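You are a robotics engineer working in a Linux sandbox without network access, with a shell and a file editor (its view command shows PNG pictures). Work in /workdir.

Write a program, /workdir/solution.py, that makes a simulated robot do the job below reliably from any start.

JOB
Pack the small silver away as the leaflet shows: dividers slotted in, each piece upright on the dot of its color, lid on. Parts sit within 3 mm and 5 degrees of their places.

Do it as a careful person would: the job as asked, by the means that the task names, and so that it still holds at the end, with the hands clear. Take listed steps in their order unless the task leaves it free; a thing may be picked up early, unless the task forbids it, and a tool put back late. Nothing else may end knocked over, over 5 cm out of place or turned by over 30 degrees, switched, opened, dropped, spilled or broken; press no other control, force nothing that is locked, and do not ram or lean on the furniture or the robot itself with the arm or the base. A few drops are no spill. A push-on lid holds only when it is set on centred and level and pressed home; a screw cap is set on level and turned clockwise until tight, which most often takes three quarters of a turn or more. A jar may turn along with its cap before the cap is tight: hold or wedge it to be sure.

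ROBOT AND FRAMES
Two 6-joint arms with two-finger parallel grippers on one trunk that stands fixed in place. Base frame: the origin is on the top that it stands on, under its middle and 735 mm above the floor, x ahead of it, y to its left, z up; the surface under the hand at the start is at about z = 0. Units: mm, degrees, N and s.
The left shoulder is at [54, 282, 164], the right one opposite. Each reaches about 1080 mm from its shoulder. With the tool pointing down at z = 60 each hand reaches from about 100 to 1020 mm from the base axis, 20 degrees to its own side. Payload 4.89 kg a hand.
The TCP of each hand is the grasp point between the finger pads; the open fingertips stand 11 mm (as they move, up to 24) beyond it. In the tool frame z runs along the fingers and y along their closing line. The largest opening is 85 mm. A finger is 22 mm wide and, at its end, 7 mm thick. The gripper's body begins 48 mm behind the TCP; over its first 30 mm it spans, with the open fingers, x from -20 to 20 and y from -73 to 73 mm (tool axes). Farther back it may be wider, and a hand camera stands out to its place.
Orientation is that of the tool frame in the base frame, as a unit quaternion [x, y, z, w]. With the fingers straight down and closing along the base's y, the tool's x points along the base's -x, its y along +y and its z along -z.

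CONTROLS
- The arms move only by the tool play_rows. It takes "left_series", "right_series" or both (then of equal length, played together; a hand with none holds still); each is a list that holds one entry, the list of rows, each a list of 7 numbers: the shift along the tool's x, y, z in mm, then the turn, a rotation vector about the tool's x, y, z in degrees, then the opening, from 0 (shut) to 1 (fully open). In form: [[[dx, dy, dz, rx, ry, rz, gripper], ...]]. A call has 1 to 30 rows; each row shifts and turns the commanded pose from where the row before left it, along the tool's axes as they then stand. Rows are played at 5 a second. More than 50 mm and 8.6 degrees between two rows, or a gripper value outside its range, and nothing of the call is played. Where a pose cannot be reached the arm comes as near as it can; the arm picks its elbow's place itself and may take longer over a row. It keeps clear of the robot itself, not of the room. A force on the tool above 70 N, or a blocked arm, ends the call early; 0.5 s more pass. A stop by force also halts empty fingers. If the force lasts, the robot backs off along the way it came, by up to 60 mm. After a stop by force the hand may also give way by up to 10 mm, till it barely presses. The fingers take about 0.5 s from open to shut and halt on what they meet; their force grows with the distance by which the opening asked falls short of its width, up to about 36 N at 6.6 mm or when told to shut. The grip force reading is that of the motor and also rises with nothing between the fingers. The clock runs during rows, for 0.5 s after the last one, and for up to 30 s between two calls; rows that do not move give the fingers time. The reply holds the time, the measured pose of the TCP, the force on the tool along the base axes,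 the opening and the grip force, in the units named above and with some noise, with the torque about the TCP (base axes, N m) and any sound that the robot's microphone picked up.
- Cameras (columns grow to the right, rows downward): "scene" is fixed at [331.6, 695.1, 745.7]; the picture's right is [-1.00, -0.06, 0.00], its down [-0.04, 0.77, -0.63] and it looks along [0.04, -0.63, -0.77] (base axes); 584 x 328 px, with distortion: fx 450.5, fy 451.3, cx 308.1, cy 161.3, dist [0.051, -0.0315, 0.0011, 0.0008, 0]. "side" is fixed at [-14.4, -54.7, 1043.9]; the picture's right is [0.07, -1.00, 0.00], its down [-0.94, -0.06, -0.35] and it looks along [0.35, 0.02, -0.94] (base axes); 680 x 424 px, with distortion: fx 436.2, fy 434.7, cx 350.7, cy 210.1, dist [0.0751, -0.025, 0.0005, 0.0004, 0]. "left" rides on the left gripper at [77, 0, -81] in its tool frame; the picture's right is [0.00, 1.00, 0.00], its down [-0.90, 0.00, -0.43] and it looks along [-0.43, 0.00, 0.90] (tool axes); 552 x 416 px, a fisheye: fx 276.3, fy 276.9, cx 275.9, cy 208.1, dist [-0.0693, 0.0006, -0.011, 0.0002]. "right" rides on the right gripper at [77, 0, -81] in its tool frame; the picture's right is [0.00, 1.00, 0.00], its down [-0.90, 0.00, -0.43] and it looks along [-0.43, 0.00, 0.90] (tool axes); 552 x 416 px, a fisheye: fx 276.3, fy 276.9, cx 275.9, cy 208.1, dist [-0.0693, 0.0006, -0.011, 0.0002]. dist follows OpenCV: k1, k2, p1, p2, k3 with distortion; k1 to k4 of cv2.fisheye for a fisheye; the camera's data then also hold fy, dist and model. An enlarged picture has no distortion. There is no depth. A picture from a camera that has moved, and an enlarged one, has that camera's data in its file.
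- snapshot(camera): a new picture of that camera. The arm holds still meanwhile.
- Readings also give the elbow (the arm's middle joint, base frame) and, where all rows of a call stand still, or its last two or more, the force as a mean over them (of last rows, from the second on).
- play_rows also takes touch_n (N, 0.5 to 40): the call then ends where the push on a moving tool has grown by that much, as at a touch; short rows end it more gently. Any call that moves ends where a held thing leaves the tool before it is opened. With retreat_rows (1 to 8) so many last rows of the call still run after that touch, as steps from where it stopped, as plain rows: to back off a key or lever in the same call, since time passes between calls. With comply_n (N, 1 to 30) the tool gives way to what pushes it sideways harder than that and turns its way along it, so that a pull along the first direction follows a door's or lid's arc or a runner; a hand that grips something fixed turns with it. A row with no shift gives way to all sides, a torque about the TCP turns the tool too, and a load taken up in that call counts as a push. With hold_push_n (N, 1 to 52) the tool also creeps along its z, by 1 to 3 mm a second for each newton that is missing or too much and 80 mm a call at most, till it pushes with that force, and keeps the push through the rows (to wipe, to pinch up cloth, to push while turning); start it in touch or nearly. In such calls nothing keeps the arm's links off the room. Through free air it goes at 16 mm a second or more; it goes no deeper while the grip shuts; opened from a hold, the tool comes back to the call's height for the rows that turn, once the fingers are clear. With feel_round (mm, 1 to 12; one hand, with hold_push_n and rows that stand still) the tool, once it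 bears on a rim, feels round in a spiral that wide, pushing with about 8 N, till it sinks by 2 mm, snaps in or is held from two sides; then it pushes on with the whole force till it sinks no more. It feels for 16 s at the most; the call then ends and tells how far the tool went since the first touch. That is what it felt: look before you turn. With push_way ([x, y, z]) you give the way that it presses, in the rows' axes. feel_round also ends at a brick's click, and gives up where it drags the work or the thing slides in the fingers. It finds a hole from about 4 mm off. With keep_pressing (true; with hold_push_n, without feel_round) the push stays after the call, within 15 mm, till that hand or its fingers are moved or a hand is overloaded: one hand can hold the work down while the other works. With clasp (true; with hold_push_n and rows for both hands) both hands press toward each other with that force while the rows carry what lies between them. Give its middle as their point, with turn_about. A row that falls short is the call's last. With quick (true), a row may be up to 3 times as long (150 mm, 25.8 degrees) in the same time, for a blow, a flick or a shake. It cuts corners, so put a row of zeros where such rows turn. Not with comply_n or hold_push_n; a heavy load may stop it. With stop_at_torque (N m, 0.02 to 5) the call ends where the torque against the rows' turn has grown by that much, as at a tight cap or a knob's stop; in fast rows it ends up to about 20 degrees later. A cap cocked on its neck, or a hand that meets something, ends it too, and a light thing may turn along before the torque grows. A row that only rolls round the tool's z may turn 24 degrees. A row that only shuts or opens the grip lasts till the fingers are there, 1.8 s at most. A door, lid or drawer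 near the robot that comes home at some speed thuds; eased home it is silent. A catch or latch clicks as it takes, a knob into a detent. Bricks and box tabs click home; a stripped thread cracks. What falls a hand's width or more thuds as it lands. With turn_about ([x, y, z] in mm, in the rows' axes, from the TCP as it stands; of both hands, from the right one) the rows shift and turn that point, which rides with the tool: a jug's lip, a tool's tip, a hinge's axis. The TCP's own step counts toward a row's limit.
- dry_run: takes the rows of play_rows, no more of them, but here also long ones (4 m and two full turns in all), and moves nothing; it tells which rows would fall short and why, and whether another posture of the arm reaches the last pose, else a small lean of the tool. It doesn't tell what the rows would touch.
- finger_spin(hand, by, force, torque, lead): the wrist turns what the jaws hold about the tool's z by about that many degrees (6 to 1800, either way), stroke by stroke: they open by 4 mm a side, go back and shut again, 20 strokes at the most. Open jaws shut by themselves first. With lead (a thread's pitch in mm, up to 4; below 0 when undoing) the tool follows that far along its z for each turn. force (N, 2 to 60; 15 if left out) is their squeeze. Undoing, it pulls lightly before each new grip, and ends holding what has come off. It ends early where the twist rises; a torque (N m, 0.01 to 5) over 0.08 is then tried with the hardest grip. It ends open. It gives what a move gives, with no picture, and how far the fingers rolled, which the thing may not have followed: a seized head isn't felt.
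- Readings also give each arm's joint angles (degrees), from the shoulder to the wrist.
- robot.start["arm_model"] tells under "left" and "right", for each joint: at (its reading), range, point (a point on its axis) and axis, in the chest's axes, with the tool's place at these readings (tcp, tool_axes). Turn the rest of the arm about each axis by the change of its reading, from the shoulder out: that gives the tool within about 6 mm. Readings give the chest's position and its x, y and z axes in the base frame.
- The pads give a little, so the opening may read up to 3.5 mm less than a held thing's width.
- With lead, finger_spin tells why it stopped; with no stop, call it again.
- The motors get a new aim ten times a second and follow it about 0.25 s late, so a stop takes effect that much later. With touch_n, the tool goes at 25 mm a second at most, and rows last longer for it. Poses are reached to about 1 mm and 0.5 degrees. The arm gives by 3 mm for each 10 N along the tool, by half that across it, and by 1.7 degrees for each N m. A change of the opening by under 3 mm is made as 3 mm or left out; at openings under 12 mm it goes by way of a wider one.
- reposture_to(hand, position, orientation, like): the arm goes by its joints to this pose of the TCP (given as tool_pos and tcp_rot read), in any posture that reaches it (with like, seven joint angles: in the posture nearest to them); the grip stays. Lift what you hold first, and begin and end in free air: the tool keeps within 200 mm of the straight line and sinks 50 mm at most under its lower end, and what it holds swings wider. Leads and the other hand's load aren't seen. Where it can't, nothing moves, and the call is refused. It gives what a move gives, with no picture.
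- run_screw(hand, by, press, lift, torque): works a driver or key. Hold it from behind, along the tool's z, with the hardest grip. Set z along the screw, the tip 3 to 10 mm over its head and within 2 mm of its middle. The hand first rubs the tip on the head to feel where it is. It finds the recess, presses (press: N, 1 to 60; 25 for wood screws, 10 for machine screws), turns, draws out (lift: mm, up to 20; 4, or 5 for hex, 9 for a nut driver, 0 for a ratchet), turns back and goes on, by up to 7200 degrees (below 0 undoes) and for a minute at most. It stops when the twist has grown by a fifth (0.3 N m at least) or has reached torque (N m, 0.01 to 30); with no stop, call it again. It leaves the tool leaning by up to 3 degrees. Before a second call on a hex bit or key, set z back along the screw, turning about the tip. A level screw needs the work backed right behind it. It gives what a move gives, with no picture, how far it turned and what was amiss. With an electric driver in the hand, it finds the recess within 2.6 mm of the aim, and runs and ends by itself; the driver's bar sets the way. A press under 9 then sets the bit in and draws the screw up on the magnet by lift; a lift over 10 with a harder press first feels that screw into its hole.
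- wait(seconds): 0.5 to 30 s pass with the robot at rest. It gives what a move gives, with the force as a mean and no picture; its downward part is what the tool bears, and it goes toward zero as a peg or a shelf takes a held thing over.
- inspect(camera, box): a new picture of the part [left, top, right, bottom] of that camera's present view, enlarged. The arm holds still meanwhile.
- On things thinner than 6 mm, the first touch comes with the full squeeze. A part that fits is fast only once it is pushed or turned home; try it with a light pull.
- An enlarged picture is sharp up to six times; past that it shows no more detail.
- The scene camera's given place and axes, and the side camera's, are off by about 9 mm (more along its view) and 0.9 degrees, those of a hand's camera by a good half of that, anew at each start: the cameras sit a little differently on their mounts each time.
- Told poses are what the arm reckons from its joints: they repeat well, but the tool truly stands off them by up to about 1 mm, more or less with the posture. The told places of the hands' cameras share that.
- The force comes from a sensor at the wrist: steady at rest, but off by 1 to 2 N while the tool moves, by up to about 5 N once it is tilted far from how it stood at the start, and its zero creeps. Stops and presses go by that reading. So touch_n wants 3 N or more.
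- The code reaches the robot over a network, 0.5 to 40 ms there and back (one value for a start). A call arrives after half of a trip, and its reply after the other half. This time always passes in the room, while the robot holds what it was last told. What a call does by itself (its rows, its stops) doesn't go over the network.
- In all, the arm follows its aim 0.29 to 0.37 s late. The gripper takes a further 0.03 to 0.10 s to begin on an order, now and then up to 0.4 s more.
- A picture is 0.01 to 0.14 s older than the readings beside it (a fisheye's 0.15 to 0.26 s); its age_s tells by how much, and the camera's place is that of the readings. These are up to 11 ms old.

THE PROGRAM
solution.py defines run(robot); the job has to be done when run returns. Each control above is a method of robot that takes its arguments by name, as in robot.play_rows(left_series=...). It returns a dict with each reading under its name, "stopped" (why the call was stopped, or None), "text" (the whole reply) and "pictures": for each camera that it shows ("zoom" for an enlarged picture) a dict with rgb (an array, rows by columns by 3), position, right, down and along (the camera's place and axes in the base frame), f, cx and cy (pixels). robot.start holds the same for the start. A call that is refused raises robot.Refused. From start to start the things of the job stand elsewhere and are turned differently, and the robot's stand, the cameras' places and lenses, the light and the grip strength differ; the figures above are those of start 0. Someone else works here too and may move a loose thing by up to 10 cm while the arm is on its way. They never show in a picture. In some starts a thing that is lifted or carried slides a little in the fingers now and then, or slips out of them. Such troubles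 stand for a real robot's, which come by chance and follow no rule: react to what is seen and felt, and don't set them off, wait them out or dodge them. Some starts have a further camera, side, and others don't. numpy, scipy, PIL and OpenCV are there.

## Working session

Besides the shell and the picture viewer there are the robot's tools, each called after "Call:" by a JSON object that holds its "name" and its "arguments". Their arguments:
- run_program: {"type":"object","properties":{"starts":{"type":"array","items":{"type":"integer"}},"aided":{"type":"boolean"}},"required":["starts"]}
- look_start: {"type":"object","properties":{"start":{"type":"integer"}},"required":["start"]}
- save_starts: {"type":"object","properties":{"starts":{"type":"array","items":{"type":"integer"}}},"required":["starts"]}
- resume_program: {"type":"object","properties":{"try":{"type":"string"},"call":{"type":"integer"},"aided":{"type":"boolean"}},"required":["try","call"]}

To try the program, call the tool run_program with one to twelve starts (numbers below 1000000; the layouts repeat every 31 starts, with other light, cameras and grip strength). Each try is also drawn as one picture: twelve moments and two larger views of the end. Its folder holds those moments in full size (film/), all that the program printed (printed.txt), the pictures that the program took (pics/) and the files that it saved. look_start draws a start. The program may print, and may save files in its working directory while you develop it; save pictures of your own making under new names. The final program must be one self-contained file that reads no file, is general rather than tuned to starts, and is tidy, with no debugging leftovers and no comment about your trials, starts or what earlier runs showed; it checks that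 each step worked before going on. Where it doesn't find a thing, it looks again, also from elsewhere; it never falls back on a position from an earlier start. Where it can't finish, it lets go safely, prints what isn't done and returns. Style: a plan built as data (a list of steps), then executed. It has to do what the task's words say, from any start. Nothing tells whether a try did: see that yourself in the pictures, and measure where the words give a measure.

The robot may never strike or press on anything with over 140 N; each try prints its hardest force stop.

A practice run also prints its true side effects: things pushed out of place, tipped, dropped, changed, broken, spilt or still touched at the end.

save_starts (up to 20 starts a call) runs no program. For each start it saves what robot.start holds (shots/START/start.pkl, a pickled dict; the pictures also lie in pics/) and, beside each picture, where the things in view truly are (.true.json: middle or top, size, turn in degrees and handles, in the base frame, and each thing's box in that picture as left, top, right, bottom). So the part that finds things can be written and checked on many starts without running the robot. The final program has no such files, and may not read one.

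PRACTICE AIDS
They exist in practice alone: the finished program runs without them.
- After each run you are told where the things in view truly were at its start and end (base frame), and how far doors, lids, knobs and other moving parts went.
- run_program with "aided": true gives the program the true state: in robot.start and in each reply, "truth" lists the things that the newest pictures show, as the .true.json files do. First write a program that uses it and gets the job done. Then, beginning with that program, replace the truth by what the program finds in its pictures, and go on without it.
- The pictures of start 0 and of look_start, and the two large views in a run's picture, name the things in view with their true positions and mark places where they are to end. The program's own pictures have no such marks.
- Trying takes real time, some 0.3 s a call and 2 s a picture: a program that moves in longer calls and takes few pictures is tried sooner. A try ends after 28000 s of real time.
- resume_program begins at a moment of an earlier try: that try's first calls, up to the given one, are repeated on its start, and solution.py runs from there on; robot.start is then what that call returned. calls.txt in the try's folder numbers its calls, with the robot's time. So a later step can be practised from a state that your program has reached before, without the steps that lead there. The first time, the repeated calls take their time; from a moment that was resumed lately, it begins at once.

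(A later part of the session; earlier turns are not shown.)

```bash
cd /workdir && cat src/80_job.py && cat src/55_models.py
```

```text
# ---------------------------------------------------------------- the job

ALLOWED_SHIFT, ALLOWED_TURN = 2.0, 3.5
ATTEMPTS, MOVES_AN_ATTEMPT = 14, 9


def places_for(*kinds):
    return [(kind, number) for kind in kinds for number in range(COUNTS[kind])]


class Packer(Handler):
    """Carries out the steps of the plan."""

    def __init__(self, robot):
        super().__init__(robot)
        self.upset = False

    def home_of(self, kind, number):
        """A place in the box's frame."""
        if kind in PIECES:
            dots = [dot for dot, taker in zip(DOTS, self.dot_kinds) if taker == kind]
            return pose_of(dots[number] + MODELS[kind].height / 2 * UP)
        return SEATS[kind][number]

    def off_place(self, thing, goal):
        """A thing's shift from its goal, and the turn as far as that matters."""
        turns = [apart(goal @ symmetry, thing.pose)[1] for symmetry in Slab.symmetries]
        return (inverse(goal) @ thing.pose)[:3, 3], thing.tilt if thing.kind in PIECES else min(turns)

    def looks_in_place(self, thing, goal):
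        shift, turn = self.off_place(thing, goal)
        return np.linalg.norm(shift) < ALLOWED_SHIFT and turn < ALLOWED_TURN

    def feels_in_place(self, thing, goal):
        """Whether a divider is in its slots and, once pressed, stands on the box's floor at both ends."""
        shift, turn = self.off_place(thing, goal)
        if np.linalg.norm(shift[:2]) > 4 or turn > 15:
            return False
        thing.pose = goal
        heights = self.feel_ends(thing)
        if min(heights) < -5:
            self.lose(thing)
        if max(heights) > 2.5:
            slope = np.diff(heights)[0] / np.diff(thing.model.press_places)[0]
            thing.pose = nudged(goal, (0, 0, np.mean(heights), 0, -np.degrees(np.arctan(slope)), 0))
        return max(heights) <= 2.5

    def is_in_place(self, thing, goal):
        """Checks where a thing is: a divider in the box by touch, anything else by sight."""
        if thing.kind in DIVIDERS and self.feels_in_place(thing, goal):
            return True
        if not self.examine(thing):
            self.lose(thing)
        return thing.kind not in DIVIDERS and self.looks_in_place(thing, goal)

    def choose(self, kind, home):
        """The thing to put in this place: the one that is there already, else the nearest; awkward ones come last."""
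        def trouble(thing):
            lying = thing.tilt > 8 and thing.centre[2] < 40
            return apart(thing.pose, self.box @ home)[0] + 300 * lying + 500 * thing.snags * (thing.home is None)

        free = [thing for thing in self.things if thing.home is None or np.allclose(thing.home, home)]
        return min((thing for thing in free if thing.kind == kind), key=trouble)

    def catch_up(self):
        """After a mishap, looks for the box and the lid, and for whatever has gone missing."""
        if self.upset:
            self.things = [thing for thing in self.things if thing.kind != "lid" or self.examine(thing)]
            self.find_box()
            self.upset = False
        self.find_missing()

    def pack(self, kind, number):
        """Gets a thing of this kind into its place and sees that it is there."""
        self.catch_up()
        home = self.home_of(kind, number)
        thing, goal = self.choose(kind, home), self.box @ home
        for _ in range(MOVES_AN_ATTEMPT):
            if self.is_in_place(thing, goal):
                thing.home, self.slides = home, 0
                return
            if thing.is_fallen_divider:
                self.stand_up(thing)
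                continue
            move = self.next_move(thing, goal)
            if (move is None or move.cost > 22) and self.make_room(thing, goal):
                continue
            if move is None:
                thing.snags += 1
                raise Trouble(f"no way to take the {kind}")
            self.pick(thing, move.grasp, move.fetch)
            self.put(move.goals)
        raise Trouble(f"the {kind} does not stay in its place")

    def check_pieces(self):
        """Looks at the pieces in the box once more and puts right those that are not on their dots."""
        self.find_box()
        wrong = []
        for side in (-1, 1):
            corners = apply(self.box, rectangle_edges(62, 78, 25).points + (0, 72 * side, 0))
            views = self.look(corners, 250, (14, 26), 3)
            for kind, number in places_for(*PIECES):
                home = self.home_of(kind, number)
                thing, in_view = self.choose(kind, home), side * (home[1, 3] + 1) > 0
                if in_view and not (self.measure(thing, views) and self.looks_in_place(thing, self.box @ home)):
                    wrong.append((kind, number))
        for kind, number in wrong:
            self.pack(kind, number)

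    def close_box(self):
        self.catch_up()
        if self.beside_box(self.choose("lid", SEATS["lid"][0]).centre) > 50:
            self.check_pieces()
        self.pack("lid", 0)

    def clear_hands(self):
        for hand in self.hands():
            self.arms[hand].set_jaw(FULL_OPENING)
            if np.abs(self.arms[hand].joints - PARKED).max() > 3:
                self.swing(self.arms[hand], READY)

    def carry_out(self, step):
        """Tries a step till it works; gives False if it does not."""
        for _ in range(ATTEMPTS):
            try:
                if self.hand:
                    self.recover()
                step.action(self, *step.details)
                return True
            except (Trouble, self.robot.Refused, ValueError, cv2.error) as trouble:
                print(f"{step.name}: {trouble}")
                self.upset = True
        return False


@dataclass
class Step:
    name: str
    action: callable
    details: tuple = ()


def make_plan():
    """The steps in the leaflet's order."""
    return [Step("find the box and the things", Packer.get_to_know),
            *[Step(f"pack {kind} {number + 1} of {COUNTS[kind]}", Packer.pack, (kind, number))
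              for kind, number in places_for(*DIVIDERS, *PIECES)],
            Step("check the pieces and put the lid on", Packer.close_box),
            Step("take the hands away", Packer.clear_hands)]


def run(robot):
    packer, plan = Packer(robot), make_plan()
    for k, step in enumerate(plan):
        if not packer.carry_out(step):
            packer.carry_out(plan[-1])
            print("Not done: " + "; ".join(left.name for left in plan[k:-1] or plan[k:]))
            return
    print("The box is packed and its lid is on.")
# ---------------------------------------------------------------- the things
# A thing's frame lies at its middle, with z up when it stands as it should.

GOLD, RED, MAROON, BLUE, GREEN = np.array([(0.2, 0.4, -1), (0.7, -1, 0), (0.6, -2, 1.4), (-0.5, -0.5, 1), (-1, 0.9, 0)])
PLAIN = np.zeros(3)


def tinge(rgb, tint):
    return (rgb @ tint / (rgb.mean(-1) + 15)).astype(np.float32)


def paint(rgb, tint):
    """From 0 to 1, how surely these colours have the tint."""
    return np.clip((tinge(rgb, tint) - 0.08) / 0.2, 0, 1)


def thinned(edges, eye):
    """Leaves out the points that this eye sees close beside earlier ones."""
    rays = unit(eye - edges.points)
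    crowded = cdist(rays, rays) * np.linalg.norm(eye - edges.points, axis=1) < 1.9
    keep = np.zeros(len(rays), bool)
    for k, near in enumerate(crowded):
        keep[k] = not (near & keep).any()
    return edges.only(keep)


@dataclass
class Grasp:
    """The tool's pose and the point between the pads in the thing's frame, and the thing's width there."""
    tool: np.ndarray
    contact: np.ndarray
    width: float
    risk: float

    @staticmethod
    def at(contact, depth, width, turn=LEVEL, risk=0.0):
        """A grasp that is turned like this from straight down, with the fingertips `depth` beyond the contact."""
        axes = turn @ DOWN
        return Grasp(pose_of(contact + (depth - fingertip(width)) * axes[:, 2], axes), contact, width, risk)


class Turned:
    """A round piece: a profile of (radius, height), a painted band, and rings where its look changes.

    A ring is (radius, height, outward and upward part of the way in which the tint falls, tint)."""
    TIP_HEIGHT = 35
    symmetries = np.array([pose_of(axes=rot_z(yaw)) for yaw in range(0, 360, 15)])

    def __init__(self, profile, tint, band, rings, grip_height):
        profile = np.array(profile, float)
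        self.tint, self.radius, self.height = tint, *profile.max(0)
        self.profile, self.band = profile - (0, self.height / 2), np.subtract(band, self.height / 2)
        self.rings = Edges.join([self.ring(*ring) for ring in rings])
        self.rests = (0, min(range(80, 100), key=lambda tilt: self.lowest(rot_y(tilt))), 180)
        stretches = [np.linspace(a, b, 2 + int(np.linalg.norm(b - a) / 2.5))
                     for a, b in zip(self.profile, self.profile[1:])]
        section = np.concatenate([np.c_[s, np.tile(unit(s[-1] - s[0])[::-1] * (1, -1), (len(s), 1))]
                                  for s in stretches])
        radius, z, outward, upward = (column[:, None, None] for column in section.T)
        around = np.array([heading(angle) for angle in range(0, 361, 8)])
        self.skin = np.concatenate([radius * around + z * UP, outward * around + upward * UP], 2)
        half = (self.height / 2 - 4) * UP
        self.balls = np.concatenate([beads(out - half, out + half, 5, 3) for out in (self.radius - 4) * around[::5]])
        self.core = np.linspace(-0.7, 0.7, 3)[:, None] * half
        self.grasps = []
        for slant in sorted(range(-150, 151, 15), key=abs):
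            z = grip_height - self.height / 2 - (9 if abs(slant) > 125 else 0)
            depth = grip_height - self.TIP_HEIGHT if abs(slant) < 20 else 8 if abs(slant) < 125 else 6
            self.grasps.append(Grasp.at(z * UP, depth, 2 * self.radius_at(z), rot_y(slant), 1.0 * (abs(slant) > 125)))
        self.grasps += [Grasp.at(0 * UP, 8, self.height, rot_x(side), 1.5) for side in (-90, 90)]
        self.grasps += [Grasp.at((3 - self.height / 2) * UP, 7, 2 * self.profile[1, 0], rot_y(side * slant), 2.5)
                        for slant in range(75, 166, 15) for side in (-1, 1)]

    def ring(self, radius, z, outward, upward, tint):
        edges = circle_edges((0, 0, z - self.height / 2), radius, tint, 45)
        return Edges.of(edges.points, edges.along, unit(outward * edges.out + upward * UP), tint)

    def radius_at(self, z):
        return np.interp(z, self.profile[1:-1, 1], self.profile[1:-1, 0], left=0, right=0)

    def solids(self, pose):
        return [Drum(nudged(pose, (0, 0, -self.height / 2, 0, 0, 0)), self.radius, self.height)]

    def edges(self, eye):
        """The edges that show from this eye, which is given in the thing's frame."""
        facing = ((eye - self.skin[..., :3]) * self.skin[..., 3:]).sum(2)
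        found = []
        for skin, level in ((self.skin, facing), (self.skin.swapaxes(0, 1), facing.T)):
            crossed = level[1:] * level[:-1] < 0
            share = (level[:-1][crossed] / (level[:-1] - level[1:])[crossed])[:, None]
            found.append(skin[:-1][crossed] * (1 - share) + skin[1:][crossed] * share)
        points, normals = np.split(np.concatenate(found), 2, 1)
        painted = (points[:, 2:] >= self.band[0]) & (points[:, 2:] <= self.band[1])
        outline = Edges.of(points, unit(np.cross(normals, eye - points)), unit(normals), painted * self.tint)
        edges = Edges.join([self.rings, outline])
        sight = edges.points[:, None] + np.arange(1.0, 62, 1.5)[:, None] * unit(eye - edges.points)[:, None]
        clear = np.hypot(sight[..., 0], sight[..., 1]) > self.radius_at(sight[..., 2]) - 0.25
        return thinned(edges.only(clear.all(1)), eye)

    def lowest(self, axes):
        """How far the thing reaches below its middle when it is turned like this."""
        return np.max(self.profile[:, 0] * np.hypot(axes[2, 0], axes[2, 1]) - self.profile[:, 1] * axes[2, 2])


class Slab:
    """A flat-sided thing with its length along x."""
    symmetries = np.array([np.eye(4), pose_of(axes=rot_z(180))])

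    def __init__(self, size, tint, crease, grasps, notches=()):
        self.size, self.height, self.tint, self.grasps = np.array(size, float), size[2], tint, grasps
        self.radius, self.crease = np.linalg.norm(self.size) / 2, crease
        self.sides, balls, axes = [], [], np.eye(3)
        for (i, j), a, b in itertools.product(((2, 1), (2, 0), (0, 1)), (1, -1), (1, -1)):
            first, second, along = a * axes[i], b * axes[j], axes[3 - i - j]
            middle, length = (first + second) * self.size / 2, self.size @ along
            half = along * max(length / 2 - 2, 0.5)
            edges = line_edges(middle - half, middle + half, first + second, tint, max(2.5, length / 40))
            plain = [all(abs(x - notch) > 6 for notch in notches) for x in edges.points[:, 0]]
            self.sides.append((first, second, edges.only(np.array(plain))))
            balls.append(beads(middle - half, middle + half, 2, 10))
        self.balls = np.concatenate(balls)

    def solids(self, pose):
        return [Block(pose, self.size)]

    def edges(self, eye):
        creases, outline = [], []
        for first, second, edges in self.sides:
            sight = eye - edges.points.mean(0)
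            shown = [sight @ face > 0.17 * abs(sight @ (first + second - face)) for face in (first, second)]
            if shown[0] != shown[1]:
                outline.append(edges)
            elif shown[0] and first[2] > 0 and sight @ first > 0.8 * abs(sight @ second):
                creases.append(Edges.of(edges.points, edges.along, second - first, self.crease))
        return thinned(Edges.join(creases + outline), eye)

    def lowest(self, axes):
        return np.abs(axes[2]) @ self.size / 2


class Lid(Slab):
    KNOB_RADIUS, KNOB_HEIGHT = 12.0, 24.0
    symmetries = np.eye(4)[None]

    def __init__(self, size):
        self.knob = (size[2] / 2 + self.KNOB_HEIGHT) * UP
        grasps = [Grasp.at(self.knob - 5 * UP, 13, 2 * self.KNOB_RADIUS, rot_z(yaw)) for yaw in (90, -90)]
        super().__init__(size, MAROON, PLAIN, grasps)

    def solids(self, pose):
        return super().solids(pose) + [Drum(pose @ pose_of(self.height / 2 * UP), self.KNOB_RADIUS, self.KNOB_HEIGHT)]


class Divider(Slab):
    """A thin strip with notches half-way into its upper (side 1) or lower edge (side -1).

    The other places along it: where it may be gripped, where its holder's blocks are, and how far from the grip the
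    mark is, which is the first end or notch that the hand's camera sees through the slit between the fingers."""
    STANDING_TILT, SLIT_REACH = 22, 7.3

    def __init__(self, length, notches, side, grip_places, block_place, to_mark):
        grasps = [replace(self.face_grasp(place), risk=4.0 * rank) for rank, place in enumerate(grip_places)]
        super().__init__((length, 3, 30), BRIGHT, BRIGHT, grasps, notches)
        self.notches = np.array([(x + dx, 0, side * z) for x in notches for dx in (-0.6, 0.6) for z in (6, 9, 12)])
        self.block_place, self.to_mark = block_place, to_mark
        self.pinch_places = np.linspace(12 - length / 2, length / 2 - 12, 1 + 2 * (length // 18))
        self.press_places = (25 - length / 2, length / 2 - 25)

    @staticmethod
    def face_grasp(place, yaw=0, depth=9):
        return Grasp.at(np.array([place, 0, 5]), depth, 3, rot_z(yaw))

    def edge_grasps(self, pose):
        """Grasps from straight above across a lying divider, with the fingertips just over its lower edge."""
        lean = abs(pose[2, 2])
        depth, width = lean * self.height / 2 - 1.5, self.size[1:] @ (lean, np.sqrt(1 - lean ** 2))
        return [Grasp.at(np.array([x, 0, 0]), depth, width, pose[:3, :3].T @ rot_z(yaw_of(pose) + yaw), (x / 45) ** 2)
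                for x in self.pinch_places for yaw in (0, 180)]

    def blocks(self, pose):
        """The holder of a divider that stands in this pose."""
        return [Block(pose @ pose_of((side * self.block_place, 0, -9)), (16, 16, 12)) for side in (-1, 1)]

    def right_way_up(self, views, pose):
        """A lying divider's pose, or the same turned about, whichever has the notches where the views show them."""
        def gaps(pose):
            notches, beside = apply(pose, self.notches), apply(pose, self.notches + (9, 0, 0))
            return sum(np.abs(view.colours(notches) - view.colours(beside)).sum() for view in views)

        return max(pose, pose @ pose_of(axes=rot_y(180)), key=gaps)

    def has_slid(self, view, pose, mark):
        """Whether a held divider's mark is seen to be out of its place along the top edge."""
        if abs(apply(inverse(pose), view.eye)[1]) > self.SLIT_REACH:
            return False
        step = 0.25
        x, y = np.meshgrid(np.arange(-22, 10, step), np.arange(-2.75, 2.8, step))
        top = apply(pose, np.dstack([mark + x, y, 0 * x + self.height / 2]))
        strip = np.log(sample(view.rgb, view.pixels(top)) + 15)
        flanks = np.linalg.norm(np.gradient(strip[:, :40].mean(1), axis=0), axis=1)
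        width = int(self.size[1] / step)
        middle = width // 2 + (flanks[:-width] * flanks[width:]).argmax()
        edge = strip[middle - 2:middle + 3].mean(0)
        slope = ndimage.gaussian_filter1d(edge, 1 / step, axis=0, order=1, mode="nearest")
        change = np.linalg.norm(slope, axis=1) / step
        change *= change == ndimage.maximum_filter1d(change, 9)
        return change[x[0] < -3.5].max() > 0.055 or change[np.abs(x[0]) <= 3.5].max() < 0.02


MODELS = {
    "long divider": Divider(288, (-87, -29, 29, 87), 1, (0, -58), 115, 83),
    "short divider": Divider(114, (0,), -1, (-18,), 40, 75),
    "cup": Turned([(0, 0), (18, 0), (18, 2.2), (8, 6), (3.4, 10), (4.8, 15.5), (3.4, 20.5), (5.5, 22.5), (12.2, 26),
                   (15.4, 30), (17.4, 35), (18.3, 42), (18.7, 50), (19, 56), (0, 56)], GOLD, (99, 99),
                  [(17.9, 56, 1, 0, GOLD), (19, 56, 1, 1, PLAIN), (18, 2.2, 1, 1, PLAIN)], 50),
    "pepper pot": Turned([(0, 0), (19, 0), (19, 3), (16.3, 6), (15, 41.5), (16, 42), (16, 45.5), (13.6, 51), (9, 54.4),
                          (4, 55.8), (0, 56)], RED, (6.5, 41),
                         [(16.3, 6, 0.3, -1, RED), (16, 42, -0.3, 1, RED), (19, 3, 1, 1, PLAIN)], 43),
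    "salt cellar": Turned([(0, 0), (18, 0), (18, 2.5), (9, 8), (10.6, 12), (19.5, 20), (20, 28), (18.8, 28.2),
                           (19.5, 47), (0, 47)], BLUE, (28.1, 47.5),
                          [(17, 47, 1, 0, PLAIN), (20, 28, 0.3, -1, BLUE), (18, 2.5, 1, 1, PLAIN)], 40),
    "lid": Lid((306, 132, 64)),
}
PIECES, DIVIDERS = ("cup", "pepper pot", "salt cellar"), ("long divider", "short divider")
SEATS = {"long divider": [pose_of((0, 0, 15), rot_z(-90))], "lid": [pose_of((0, 0, 31), rot_z(-90))],
         "short divider": [pose_of((0, y, 15)) for y in (-87, -29, 29, 87)]}


def clear_sight(eye, points, solids):
    """Which points no solid hides from the eye; only the first stretch of each sight line is tested."""
    sight = points[:, None] + np.arange(3.0, 150, 2.5)[:, None] * unit(eye - points)[:, None]
    return gap_to(solids, sight, 0) > 0


def fit_model(model, views, pose, slack, reaches, solids=(), axes=None, tinted=True):
    near = [solid for solid in solids if solid.distance(pose[:3, 3]) < model.radius + 70]

    def edges_for(view, now):
        edges = model.edges(apply(inverse(now), view.eye))
        edges.tint = edges.tint * tinted
        return edges.only(clear_sight(view.eye, apply(now, edges.points), near))

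    return fit_pose(views, pose, edges_for, slack, reaches, axes)


def fit_slab(model, views, pose, solids):
    """Fits a divider or the lid near this pose; if that is poor, also as if it leant or rested on something."""
    along, lying = pose[:3, 0], pose[2, 2] < 0.7
    turns = [(20 if lying else 11) * along, 450 / model.radius * np.cross(UP, along)]
    slack, best = (5, 4, 4, 8, 3, 1) if lying else (5, 5, 2, 1, 1, 3), (pose, 0)
    for rise, turn in itertools.product((0, 6, 12), [0 * UP, *turns, *np.negative(turns)]):
        guess = pose_of(pose[:3, 3] + rise * UP, spin(turn) @ pose[:3, :3])
        fit = fit_model(model, views, guess, slack, (6, 3, 1.5, 1), solids)
        if fit[1] > best[1] + 0.05 and fit[0][2, 3] - model.lowest(fit[0][:3, :3]) > -3:
            best = fit
        if best[1] > (0.85 if lying else 0.68):
            break
    for guess in [nudged(best[0], (shift, 0, 0, 0, 0, 0)) for shift in (-10, 10, -20, 20)]:
        fit = fit_model(model, views, guess, (5, 0, 0, 0, 0, 0), (6, 3, 1.5, 1), solids)
        if fit[1] > best[1] + 0.07:
            best = fit
    for roll, leeway in ((0, 2), (90, 7.5), (-90, 7.5)):
        axes = rot_z(yaw_of(best[0])) @ rot_x(roll)
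        on_mat = pose_of((*best[0][:2, 3], MAT_Z + model.lowest(axes)), axes)
        if (np.array(apart(on_mat, best[0])) < (3, leeway)).all():
            return fit_model(model, views, on_mat, (3, 3, 0, 0, 0, 1), (1.5, 1), solids, LEVEL)[0], best[1]
    return best


def painted_right(model, views, pose, solids):
    """False if the views show a piece's painted band and it has not its colour."""
    points, normals = np.split(model.skin.reshape(-1, 6), 2, 1)
    band = (points[:, 2] > model.band[0] + 1) & (points[:, 2] < model.band[1] - 1)
    points, normals, found = apply(pose, points[band]), normals[band] @ pose[:3, :3].T, []
    for view in views if band.any() else ():
        facing = (unit(view.eye - points) * normals).sum(1) > 0.25
        shown = facing & view.sees(points) & clear_sight(view.eye, points, solids)
        found += list(paint(view.colours(points), model.tint)[shown])
    return len(found) < 20 or np.mean(found) > 0.08


def brought_to_rest(model, views, pose, levels, solids):
    """A piece's pose, made exact if it stands or lies on one of these levels."""
    pose = levelled(pose)
    for tilt, level in itertools.product(model.rests, levels):
        axes = rot_z(yaw_of(pose @ pose_of(axes=rot_z(90))) - 90) @ rot_y(tilt)
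        resting = pose_of((*pose[:2, 3], level + model.lowest(axes)), axes)
        if (np.array(apart(resting, pose)) < 4).all():
            slack = (4, 4, 0, 0, 0, 4 * (0 < tilt < 180))
            return fit_model(model, views, resting, slack, (1.5, 1, 0.8), solids, LEVEL)[0]
    return pose


def fit_held(model, view, pose, pads):
    """Fits a held thing that may have turned or sunk between the pads; `pads` is the tool's frame at the contact."""
    def misgiving(fit):
        distance, angle = apart(fit[0], pose)
        return distance / 200 + angle / 150 - fit[1]

    line_of_sight = tipping(unit(view.eye - pose[:3, 3]))
    near, steady = fit_model(model, [view], pose, (1, 1, 0, 0, 0, 0), (1.2, 0.8), axes=line_of_sight)
    steady *= apart(near, pose)[0] < 1.3
    if steady > 0.85:
        return pose, steady
    guesses = [shifted(pads @ pose_of(axes=rot_y(turn)) @ inverse(pads) @ pose, -sink * UP)
               for turn in (0, -7, 7, -15, 15, -24, 24) for sink in (0, 3, 6, 10)]
    slid, share = min([fit_model(model, [view], guess, (2, 0.3, 2, 0.5, 3, 0.5), (2, 1.2, 0.8), axes=pads[:3, :3])
                       for guess in guesses], key=misgiving)
    return (slid, share) if share > steady + 0.2 else (pose, steady)
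```

```bash
cd /workdir && cat dev.py dev_common.py drop3.py dv.py t43.py t44.py lib.py t30.py rs.py rep.sh seg.sh
```

```text
# ======== development instrumentation
import sys, os
LOG=open('log.txt','w')
def log(*a): print(*a,file=LOG,flush=True)
class Spy:
    def __init__(s,r): s.r=r; s.start=r.start; s.Refused=r.Refused; s.truth=[]; s.n=0; s.last=None
    def __getattr__(s,name):
        f=getattr(s.r,name)
        def g(**k):
            s.n+=1
            try: o=f(**k)
            except s.Refused as e:
                log('REFUSED',s.n,name,e); raise
            if o.get('pictures') and 'truth' in o: s.truth=o['truth']
            if o.get('stopped') and 'as was asked' not in o['stopped']: print('STOP',s.n,o['stopped']); log('STOP',s.n,o['text'])
            elif 'hold_push_n' in k or o.get('stopped'):
                h='left' if 'left_series' in k else 'right'
                log('   call',s.n,{a:b for a,b in k.items() if 'series' not in a},'pos',o[h+'_tool_pos'],'F',o[h+'_wrist_force'],'T',o[h+'_torque'],'touch' if o.get('stopped') else '',[l for l in o['text'].split('\n') if 'sound' in l or 'heard' in l])
            elif name=='dry_run' and 'fall short' in o['text']: log('   dry',s.n,o['text'][:300])
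            s.last=o
            return o
        return g
def true_of(spy,kind,pos):
    c=[t for t in spy.truth if NAME.get(t['name'])==kind]
    return min(c,key=lambda t:np.linalg.norm(np.array(t['centre'])-pos)) if c else None
def state_of(c):
    return dict(arms={h:dict(correction=a.correction,balance=a.balance,jaw=a.jaw,outlook=a.outlook.astype(np.float16),lens=vars(a.lens),frame=a.frame) for h,a in c.arms.items()},boxes=c.boxes,dots=c.dot_kinds,things=[(t.kind,t.pose,t.home) for t in c.things],leaflet=[vars(s) for s in c.leaflet],mat=c.mat and vars(c.mat),holders=[(t.kind,t.pose) for t in c.holders],hand=c.hand,last_seen=c.last_seen,random=c.random)
def restore(c,d):
    for h,a in c.arms.items():
        e=d['arms'][h]; a.correction,a.balance,a.jaw,a.outlook,a.lens,a.frame=e['correction'],e['balance'],e['jaw'],e['outlook'].astype(np.float32),Lens(**e['lens']),e['frame']
    c.boxes,c.dot_kinds,c.hand,c.last_seen,c.random=d['boxes'],d['dots'],d['hand'],d['last_seen'],d['random']
    c.letdowns=[]; c.things=[Thing(*t) for t in d['things']]; c.leaflet=[Block(**s) for s in d['leaflet']]; c.mat=Block(**d['mat']); c.holders=[Thing(*s) if isinstance(s,tuple) else Thing(DIVIDERS[int(s['size'][0]<200)],s['pose']@pose_of((0,0,11))) for s in d['holders']]
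def instrument(spy):
    g=globals(); fm=g['fit_model']; cnt=[0]; t0=time.time(); seen={}
    depth=[0]
    def note(model,views,pose,p,sh,who,solids=(),axes=None,slack=None):
        kind=[k for k,m in MODELS.items() if m is model][0]
        t=true_of(spy,kind,p[:3,3])
        err=f'err={np.round(p[:3,3]-t["centre"]+(12*p[:3,2] if kind=="lid" else 0),1)} tt={t.get("tilt")}' if t else ''
        cnt[0]+=1
        log(f'  fit{cnt[0]} c{spy.n} {who} {kind} sh={sh:.2f} at={np.round(p[:3,3],1)} mv={apart(p,pose)[0]:.1f}/{apart(p,pose)[1]:.1f} t={angle_between(p[:3,2],UP):.1f} y={yaw_of(p):.1f} {err}')
        for v in views:
            if not hasattr(v,'num'):
                v.num=len(seen); seen[v.num]=1; pickle.dump(pack(v),open(f'view{v.num}.pkl','wb'))
        pickle.dump(dict(views=[v.num for v in views],kind=kind,pose=pose,out=p,truth=t,solids=[(type(s).__name__,vars(s)) for s in solids],axes=axes,slack=slack,who=who,share=sh),open(f'fit{cnt[0]}.pkl','wb'))
    def fit(model,views,pose,slack,reaches,solids=(),axes=None,tinted=True):
        p,sh=fm(model,views,pose,slack,reaches,solids,axes,tinted)
        if not depth[0]: note(model,views,pose,p,sh,sys._getframe(1).f_code.co_name,solids,axes,slack)
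        return p,sh
    g['fit_model']=fit
    fs,fh=g['fit_slab'],g['fit_held']
    def slab(model,views,pose,solids):
        depth[0]+=1; p,sh=fs(model,views,pose,solids); depth[0]-=1; note(model,views,pose,p,sh,'slab',solids); return p,sh
    def held(model,view,pose,pads):
        depth[0]+=1; p,sh=fh(model,view,pose,pads); depth[0]-=1; note(model,[view],pose,p,sh,'held',axes=pads); return p,sh
    g['fit_slab'],g['fit_held']=slab,held
    def wrap(cls,name,fmt):
        f=getattr(cls,name)
        def w(self,*a,**k):
            t=time.time(); r=f(self,*a,**k); m=fmt(self,a,r)
            if m: log(f' {name} c{spy.n} {time.time()-t:.1f}s',m)
            return r
        setattr(cls,name,w)
    wrap(Handler,'next_move',lambda s,a,r:f'{a[0].kind} {a[0].centre} tilt {a[0].tilt:.0f} -> '+(f'{r.fetch.hand} cost {r.cost:.1f}/{r.fetch.cost:.1f} slant {angle_between(r.grasp.tool[:3,2],-UP):.0f} legs {len(r.fetch.shifts)} goals {len(r.goals)} {r.goals[0][:3,3]}' if r else 'None'))
    for nm in ('lower','slot_in'): wrap(Handler,nm,lambda s,a,r:f'short {s.short_of(a[0].pose):.1f} goal {a[0].pose[:3,3]} {yaw_of(a[0].pose):.2f}')
    wrap(Handler,'press_home',lambda s,a,r:f'short {s.short_of(a[0]):.1f}')
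    wrap(Handler,'feel_ends',lambda s,a,r:f'{np.array(r)}')
    wrap(Handler,'pull_free',lambda s,a,r:f'free {s.free_force} now {s.arm.read("wrist_force")}')
    wrap(Handler,'plan_passing',lambda s,a,r:f'tilt {a[0].tilt:.0f} pinches {len(a[1])} '+(f'{r.fetch.hand} pinch {r.pinch.contact[0]:.0f} w {r.pinch.width:.1f} cost {r.fetch.cost:.1f}/{r.cost:.1f} take {r.grasp.contact[0]:.0f} at {r.pose[:3,3]}' if r else 'NO PLAN'))
    wrap(Handler,'plan_shove',lambda s,a,r:f'tilt {a[0].tilt:.0f} at {a[0].centre} '+(f'{r[0]} {r[2][:3,3]} -> {r[3][:3,3]} yaw {yaw_of(r[2]):.0f}' if r else 'NO SHOVE'))
    wrap(Handler,'stand_up',lambda s,a,r:'done')
    wrap(Cell,'find_box',lambda s,a,r:f'{s.box[:3,3]} {yaw_of(s.box):.2f}')
    hs=Divider.has_slid
    def slid(m,view,pose,mark):
        r=hs(m,view,pose,mark); cnt[0]+=1; view.num=len(seen); seen[view.num]=1; pickle.dump(pack(view),open(f'view{view.num}.pkl','wb'))
        kind=[k for k,x in MODELS.items() if x is m][0]; t=true_of(spy,kind,pose[:3,3])
        pickle.dump(dict(views=[view.num],kind=kind,pose=pose,out=pose,truth=t,solids=[],who='slid'),open(f'fit{cnt[0]}.pkl','wb'))
        log(f'  fit{cnt[0]} c{spy.n} has_slid {r}',f'err={np.round(pose[:3,3]-t["centre"],1)} ttilt={t.get("tilt")}' if t else ''); return r
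    Divider.has_slid=slid
    wrap(Handler,'pick',lambda s,a,r:f'opening {s.arm.opening} F {s.arm.read("wrist_force")}')
    wrap(Handler,'shows',lambda s,a,r:not r and f'NOT SHOWN {a[1].kind} {a[1].centre}')
    wrap(Handler,'put_back',lambda s,a,r:'done')
    wrap(Cell,'fit_box',lambda s,a,r:f'{r[0][:3,3]-s.box[:3,3]} {yaw_of(r[0])-yaw_of(s.box):.2f} sh={r[1]:.2f}')
    wrap(Cell,'candidates',lambda s,a,r:f'{a[0]} '+' '.join(f'{t.centre}{t.tilt:.0f}{"!" if u else "?"}' for t,u in r[:8]))
    ts=Cell.take_stock; ks=[0]
    def take(self,views):
        ks[0]+=1; pickle.dump(dict(views=[pack(v) for v in views],state=state_of(self)),open(f'stock{ks[0]}.pkl','wb')); log(f' stock{ks[0]} c{spy.n}',len(views),self.missing()); ts(self,views)
    Cell.take_stock=take
    rec=Handler.recover
    def recover(self):
        rec(self); pickle.dump(state_of(self),open(f'state{spy.n}.pkl','wb')); log(f' state{spy.n}')
    Handler.recover=recover
    co=Packer.carry_out
    def carry(self,step):
        log('==',step.name,f'c{spy.n} {time.time()-t0:.0f}s'); return co(self,step)
    Packer.carry_out=carry
    pr=print
    def both(*a,**k):
        e=sys.exc_info()[1]
        if isinstance(e,(ValueError,cv2.error)): import traceback; pr(traceback.format_exc(),file=LOG,flush=True); pr('CRASH-GUARD')
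        if 'file' not in k: pr('!!',*a,file=LOG,flush=True)
        pr(*a,**k)
    g['print']=both
final_run=run
def run(robot):
    spy=Spy(robot); instrument(spy)
    if 'RESUME' in globals():
        d=pickle.loads(__import__('base64').b64decode(RESUME[0])); init=Packer.__init__; mp=make_plan
        spy.start=dict(robot.start,pictures={h:robot.snapshot(camera=h)['pictures'][h] for h in HANDS}); spy.n=RESUME[2]+2
        def start(self,r): init(self,r); restore(self,d)
        Packer.__init__=start; globals()['make_plan']=lambda: mp()[RESUME[1]:RESUME[3]]
    final_run(spy)
import pickle, time
np.set_printoptions(precision=2,suppress=True,linewidth=170)
def pack(v):
    return dict(hand=v.hand,tool=v.tool,corr=v.correction,lens=(v.lens.focal,v.lens.centre,v.lens.fisheye),jpg=cv2.imencode('.jpg',np.clip(v.rgb,0,255).astype(np.uint8),[cv2.IMWRITE_JPEG_QUALITY,97,cv2.IMWRITE_JPEG_SAMPLING_FACTOR,cv2.IMWRITE_JPEG_SAMPLING_FACTOR_444])[1],fr=cv2.imencode('.png',(v.open_view*255).astype(np.uint8))[1])
def unpack(d,corr=None):
    if corr is None: corr=d.get('corr',np.zeros(6))
    v=View.__new__(View); v.hand=d['hand']; v.tool=d['tool']; v.lens=Lens(*d['lens'])
    v.rgb=(d['rgb'] if 'rgb' in d else cv2.imdecode(d['jpg'],1)).astype(np.float32); v.open_view=(d['free'] if 'free' in d else cv2.imdecode(d['fr'],0)).astype(np.float32)/255; v.correct(corr); return v
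NAME={'cordial cup':'cup','pepper pot':'pepper pot','salt cellar':'salt cellar','storage box lid':'lid','long divider':'long divider','short divider':'short divider'}


# ======== injected drops during the carry (development only)
DROP_KINDS=PIECES; LAST_STEP=17; DROP_P=0.55; DROP_MAX=6; ATTEMPTS=9; PER_STEP=1
_play=Arm.play; _dropped=[]; _rng=[]; _step=[None]; _pk=[None]; _n=[0]
def _play2(arm,poses,**o):
    self=_pk[0]; t=self.held if self else None
    if not _rng: _rng.append(np.random.default_rng(int(abs(arm.robot.start['left_tool_pos'][0])*10+time.time())%100000))
    r=_rng[0]
    if t is not None and t.kind in DROP_KINDS and _dropped.count(_step[0])<PER_STEP and sys._getframe(1).f_code.co_name=='swing' and len(poses)>3 and not t.is_fallen_divider and arm is self.arm and _n[0]<DROP_MAX:
        _dropped.append(_step[0])
        lid=[x for x in self.things if x.kind=='lid'][0]
        P=np.array([(p@inverse(self.grasp.tool))[:3,3] for p in poses])
        onlid=np.flatnonzero(Block(lid.pose,(300,126,999)).distance(P)<0); onbox=np.flatnonzero(self.beside_box(P)<10)
        if r.random()<DROP_P or (len(onlid) and t.kind!='lid'):
            k=int(r.choice(onlid)) if len(onlid) and r.random()<0.8 else int(r.choice(onbox)) if len(onbox) else int(r.integers(len(poses)))
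            k=min(k,28); _n[0]+=1
            _play(arm,poses[:k+1]) if k<2 else _play(arm,poses[:k-1])
            rest=poses[k+1:k+2] if k<2 else poses[k-1:k+1]
            arm.set_jaw(self.grasp.width+r.uniform(8,14)); _play(arm,rest or [arm.aim]); _play(arm,[arm.aim]*2); arm.dropped=True
            raise Trouble(f'INJECTED drop at {P[k].round()} lid {k in onlid} box {k in onbox}')
    return _play(arm,poses,**o)
Arm.play=_play2
_co=Packer.carry_out
def _carry(self,step): _step[0]=step.name; _pk[0]=self; return _co(self,step)
Packer.carry_out=_carry
_mp=make_plan
def make_plan(): return _mp()[:LAST_STEP]+_mp()[-1:]
DROP_KINDS=DIVIDERS; LAST_STEP=6; DROP_P=0.45; DROP_MAX=3; PER_STEP=1; ATTEMPTS=8
from t30 import *
ims=[]
for a in sys.argv[1:]:
    run,n=a.split(':'); c,views=stock(run,n)
    for kind in c.missing():
        t=time.time(); m=MODELS[kind]; near=np.array([*c.last_seen[:2],45]); vs=best_views(views,near,3)
        solids=[s for s in c.solids()+[c.mat,TABLE_TOP] if s.distance(near)<300]
        r=search_divider(m,vs,near,solids,140); print(a,kind,c.last_seen,round(time.time()-t),'s',len(r))
        for s,p in r[:8]: print(f'   {s:.2f}',p[:3,3].round(),f'yaw {yaw_of(p):.0f} pitch {np.degrees(np.arcsin(p[2,0])):.0f} roll {np.degrees(np.arcsin(p[2,1])):.0f}')
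        for v in vs:
            im=None
            for (s,p),col in zip(r[:3][::-1],((0,255,255),(255,0,255),(255,255,0))): im=draw(v,p,m.edges(apply(inverse(p),v.eye)),im,col)
            ims.append(im)
save('a.png',ims,3)
from lib import *
import sys,re,time
rng=np.random.default_rng(0)
for f in sys.argv[1:]:
    run=f.split('/')[1]; st=sorted(glob.glob(f'runs/{run}/state*.pkl'),key=lambda s:int(re.findall(r'\d+',s)[-1]))
    if not st: continue
    mat=Block(**pickle.load(open(st[-1],'rb'))['mat'])
    for l in open(f):
        g=re.match(r'\s+fit(\d+) c\d+ slab (\w+ divider) sh=([\d.]+).* t=([\d.]+).*err=\[(.*)\] tt=(\d+)',l)
        if not g or float(g[3])<0.5: continue
        if float(g[3])>0.85 and int(g[6])<5 and rng.random()>0.06: continue
        try: D=loadfit(run,g[1])
        except Exception as e: continue
        m=MODELS[g[2]]; p=D['out']; solids=[s for s in D['solids']+[mat,TABLE_TOP] if s.distance(p[:3,3])<m.radius+80]
        P=[Patch(v,p[:3,3],PLAIN,solids,1.0,int(m.size[0]/2+40)) for v in D['views']]
        err=np.linalg.norm([float(x) for x in g[5].split()])
        print('FALSE' if err>4 else 'true ',run,g[1],g[2][:5],'sh',g[3],'t',g[4],g[6],'err %.0f'%err,'score %.2f'%divider_support(m,P,p[None])[0],may_rest(m,p,solids),len(P),flush=True)
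import glob
exec(''.join(open(f).read() for f in sorted(glob.glob('/workdir/src/*.py'))+['/workdir/dev_common.py']))
def draw(v,pose,edges,im=None,col=(255,255,0),s=1):
    if im is None: im=cv2.resize((255*np.clip(v.rgb/255,0,1)**0.75).astype(np.uint8),None,fx=s,fy=s,interpolation=cv2.INTER_CUBIC)
    for p in v.pixels(apply(pose,edges.points)):
        cv2.circle(im,tuple(int(x) for x in ((p+.5)*s-.5)*16),16,col,-1,cv2.LINE_AA,4)
    return im
def save(name,ims,cols=3,size=None):
    if size: ims=[cv2.resize(i,(size,int(i.shape[0]*size/i.shape[1])),interpolation=cv2.INTER_AREA) for i in ims]
    h=max(i.shape[0] for i in ims);w=max(i.shape[1] for i in ims)
    o=np.zeros((h*((len(ims)+cols-1)//cols),w*cols,3),np.uint8)
    for k,i in enumerate(ims): o[k//cols*h:k//cols*h+i.shape[0],k%cols*w:k%cols*w+i.shape[1]]=np.clip(i,0,255)
    cv2.imwrite('/workdir/tmp/'+name,o[...,::-1])
NAME={'cordial cup':'cup','pepper pot':'pepper pot','salt cellar':'salt cellar','storage box lid':'lid','long divider':'long divider','short divider':'short divider'}
def wb(v,d):
    v=unpack(v); v.rgb*=np.float32(np.array([200,190,165])/d['floor']*d['floor'].mean()/185); return v

def loadfit(run,n):
    D=pickle.load(open(f'runs/{run}/fit{n}.pkl','rb'))
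    D['views']=[unpack(pickle.load(open(f'runs/{run}/view{v}.pkl','rb'))) for v in D['views']]
    D['solids']=[globals()[a](**b) for a,b in D['solids']]
    return D

exec('def restore'+open('/workdir/dev.py').read().split('def restore')[1].split('def instrument')[0])
class FakeArm(Arm):
    def __init__(s,hand): s.hand=hand; s.q=READY.copy()
    joints=property(lambda s:s.q)
def offline(path):
    c=Packer.__new__(Packer); c.arms={h:FakeArm(h) for h in HANDS}; c.ruled_out=[]; c.held=None
    restore(c,pickle.load(open(path,'rb'))); return c
from lib import *
import sys,time
def stock(run,n):
    D=pickle.load(open(f'runs/{run}/stock{n}.pkl','rb')); c=Packer.__new__(Packer); c.arms={h:FakeArm(h) for h in HANDS}; c.ruled_out=[]; c.held=None
    restore(c,D['state']); return c,[unpack(v) for v in D['views']]
if __name__=='__main__':
  ims=[]
  for run,n,true in (('031_start133',4,(318,-84,69)),('031_start134',4,(312,-60,69)),('031_start133',5,(318,-84,69))):
    c,views=stock(run,n); true=np.array(true,float); m=MODELS['cup']
    print(run,[ (h.round(),) for r in (0,64) for h in hunches('cup',views,r) if np.linalg.norm((h-true)[:2])<45], len(hunches('cup',views,0)),len(hunches('cup',views,64)))
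    sh=best_views(views,true,3)
    for turns,levels in ((RESTING,(8,50,72)),(RESTING,np.arange(8,73,8)),(TUMBLED,np.arange(8,73,8))):
        t=time.time(); s,p=search_pose(m,sh,true,levels,c.solids(),turns); print('  ',round(s,2),p[:3,3],angle_between(p[:3,2],UP),round(time.time()-t,1))
    for v in sh:
        im=draw(v,p,m.edges(apply(inverse(p),v.eye)),s=3); u=(v.pixels(true)*3).astype(int); im=np.pad(im,((250,250),(250,250),(0,0))); ims.append(im[u[1]+50:u[1]+450,u[0]+50:u[0]+450])
  save('a.png',ims,3)
# usage: rs.py run call first_step [last_step]  -> solution.py resumes from that state
import sys,base64,subprocess,pickle
run,call,step=sys.argv[1:4]; last=sys.argv[4] if len(sys.argv)>4 else 'None'
open('tmp/resume.py','w').write(f"RESUME=({base64.b64encode(open(f'runs/{run}/state{call}.pkl','rb').read())!r},{step},{call},{last})\n")
subprocess.run(['./mk.sh','tmp/resume.py'])
#!/bin/bash
# rep.sh run : troubles and margins of each start of a run
for d in runs/$1_*; do echo "$d: $(grep -c '^!!' $d/log.txt) msgs; slid $(grep -c 'has_slid True' $d/log.txt); box $(grep fit_box $d/log.txt | awk '{print substr($NF,4)}' | sort | head -1); held $(grep ' held ' $d/log.txt | sed 's/.*sh=//; s/ .*//' | sort | head -2 | tr '\n' ' '); maxcost $(grep -o 'cost [0-9.]*' $d/log.txt | cut -d' ' -f2 | sort -n | tail -1); moves $(grep -c ' pick ' $d/log.txt); catches $(grep slot_in $d/log.txt | sed 's/.*short //; s/ .*//' | tr '\n' ' ')"; done
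#!/bin/bash
# seg.sh run 'from' 'to' : condensed log of a stretch
sed -n "/$2/,/$3/p" runs/$1/log.txt | grep -vE "^ state|^(left|right|chest|stopped in)" | sed -E 's/ +/ /g; s/\[ /[/g; s/ \]/]/g; s/ T \[[^]]*\]//; s/ divider//g' | cut -c1-${4:-170}
```

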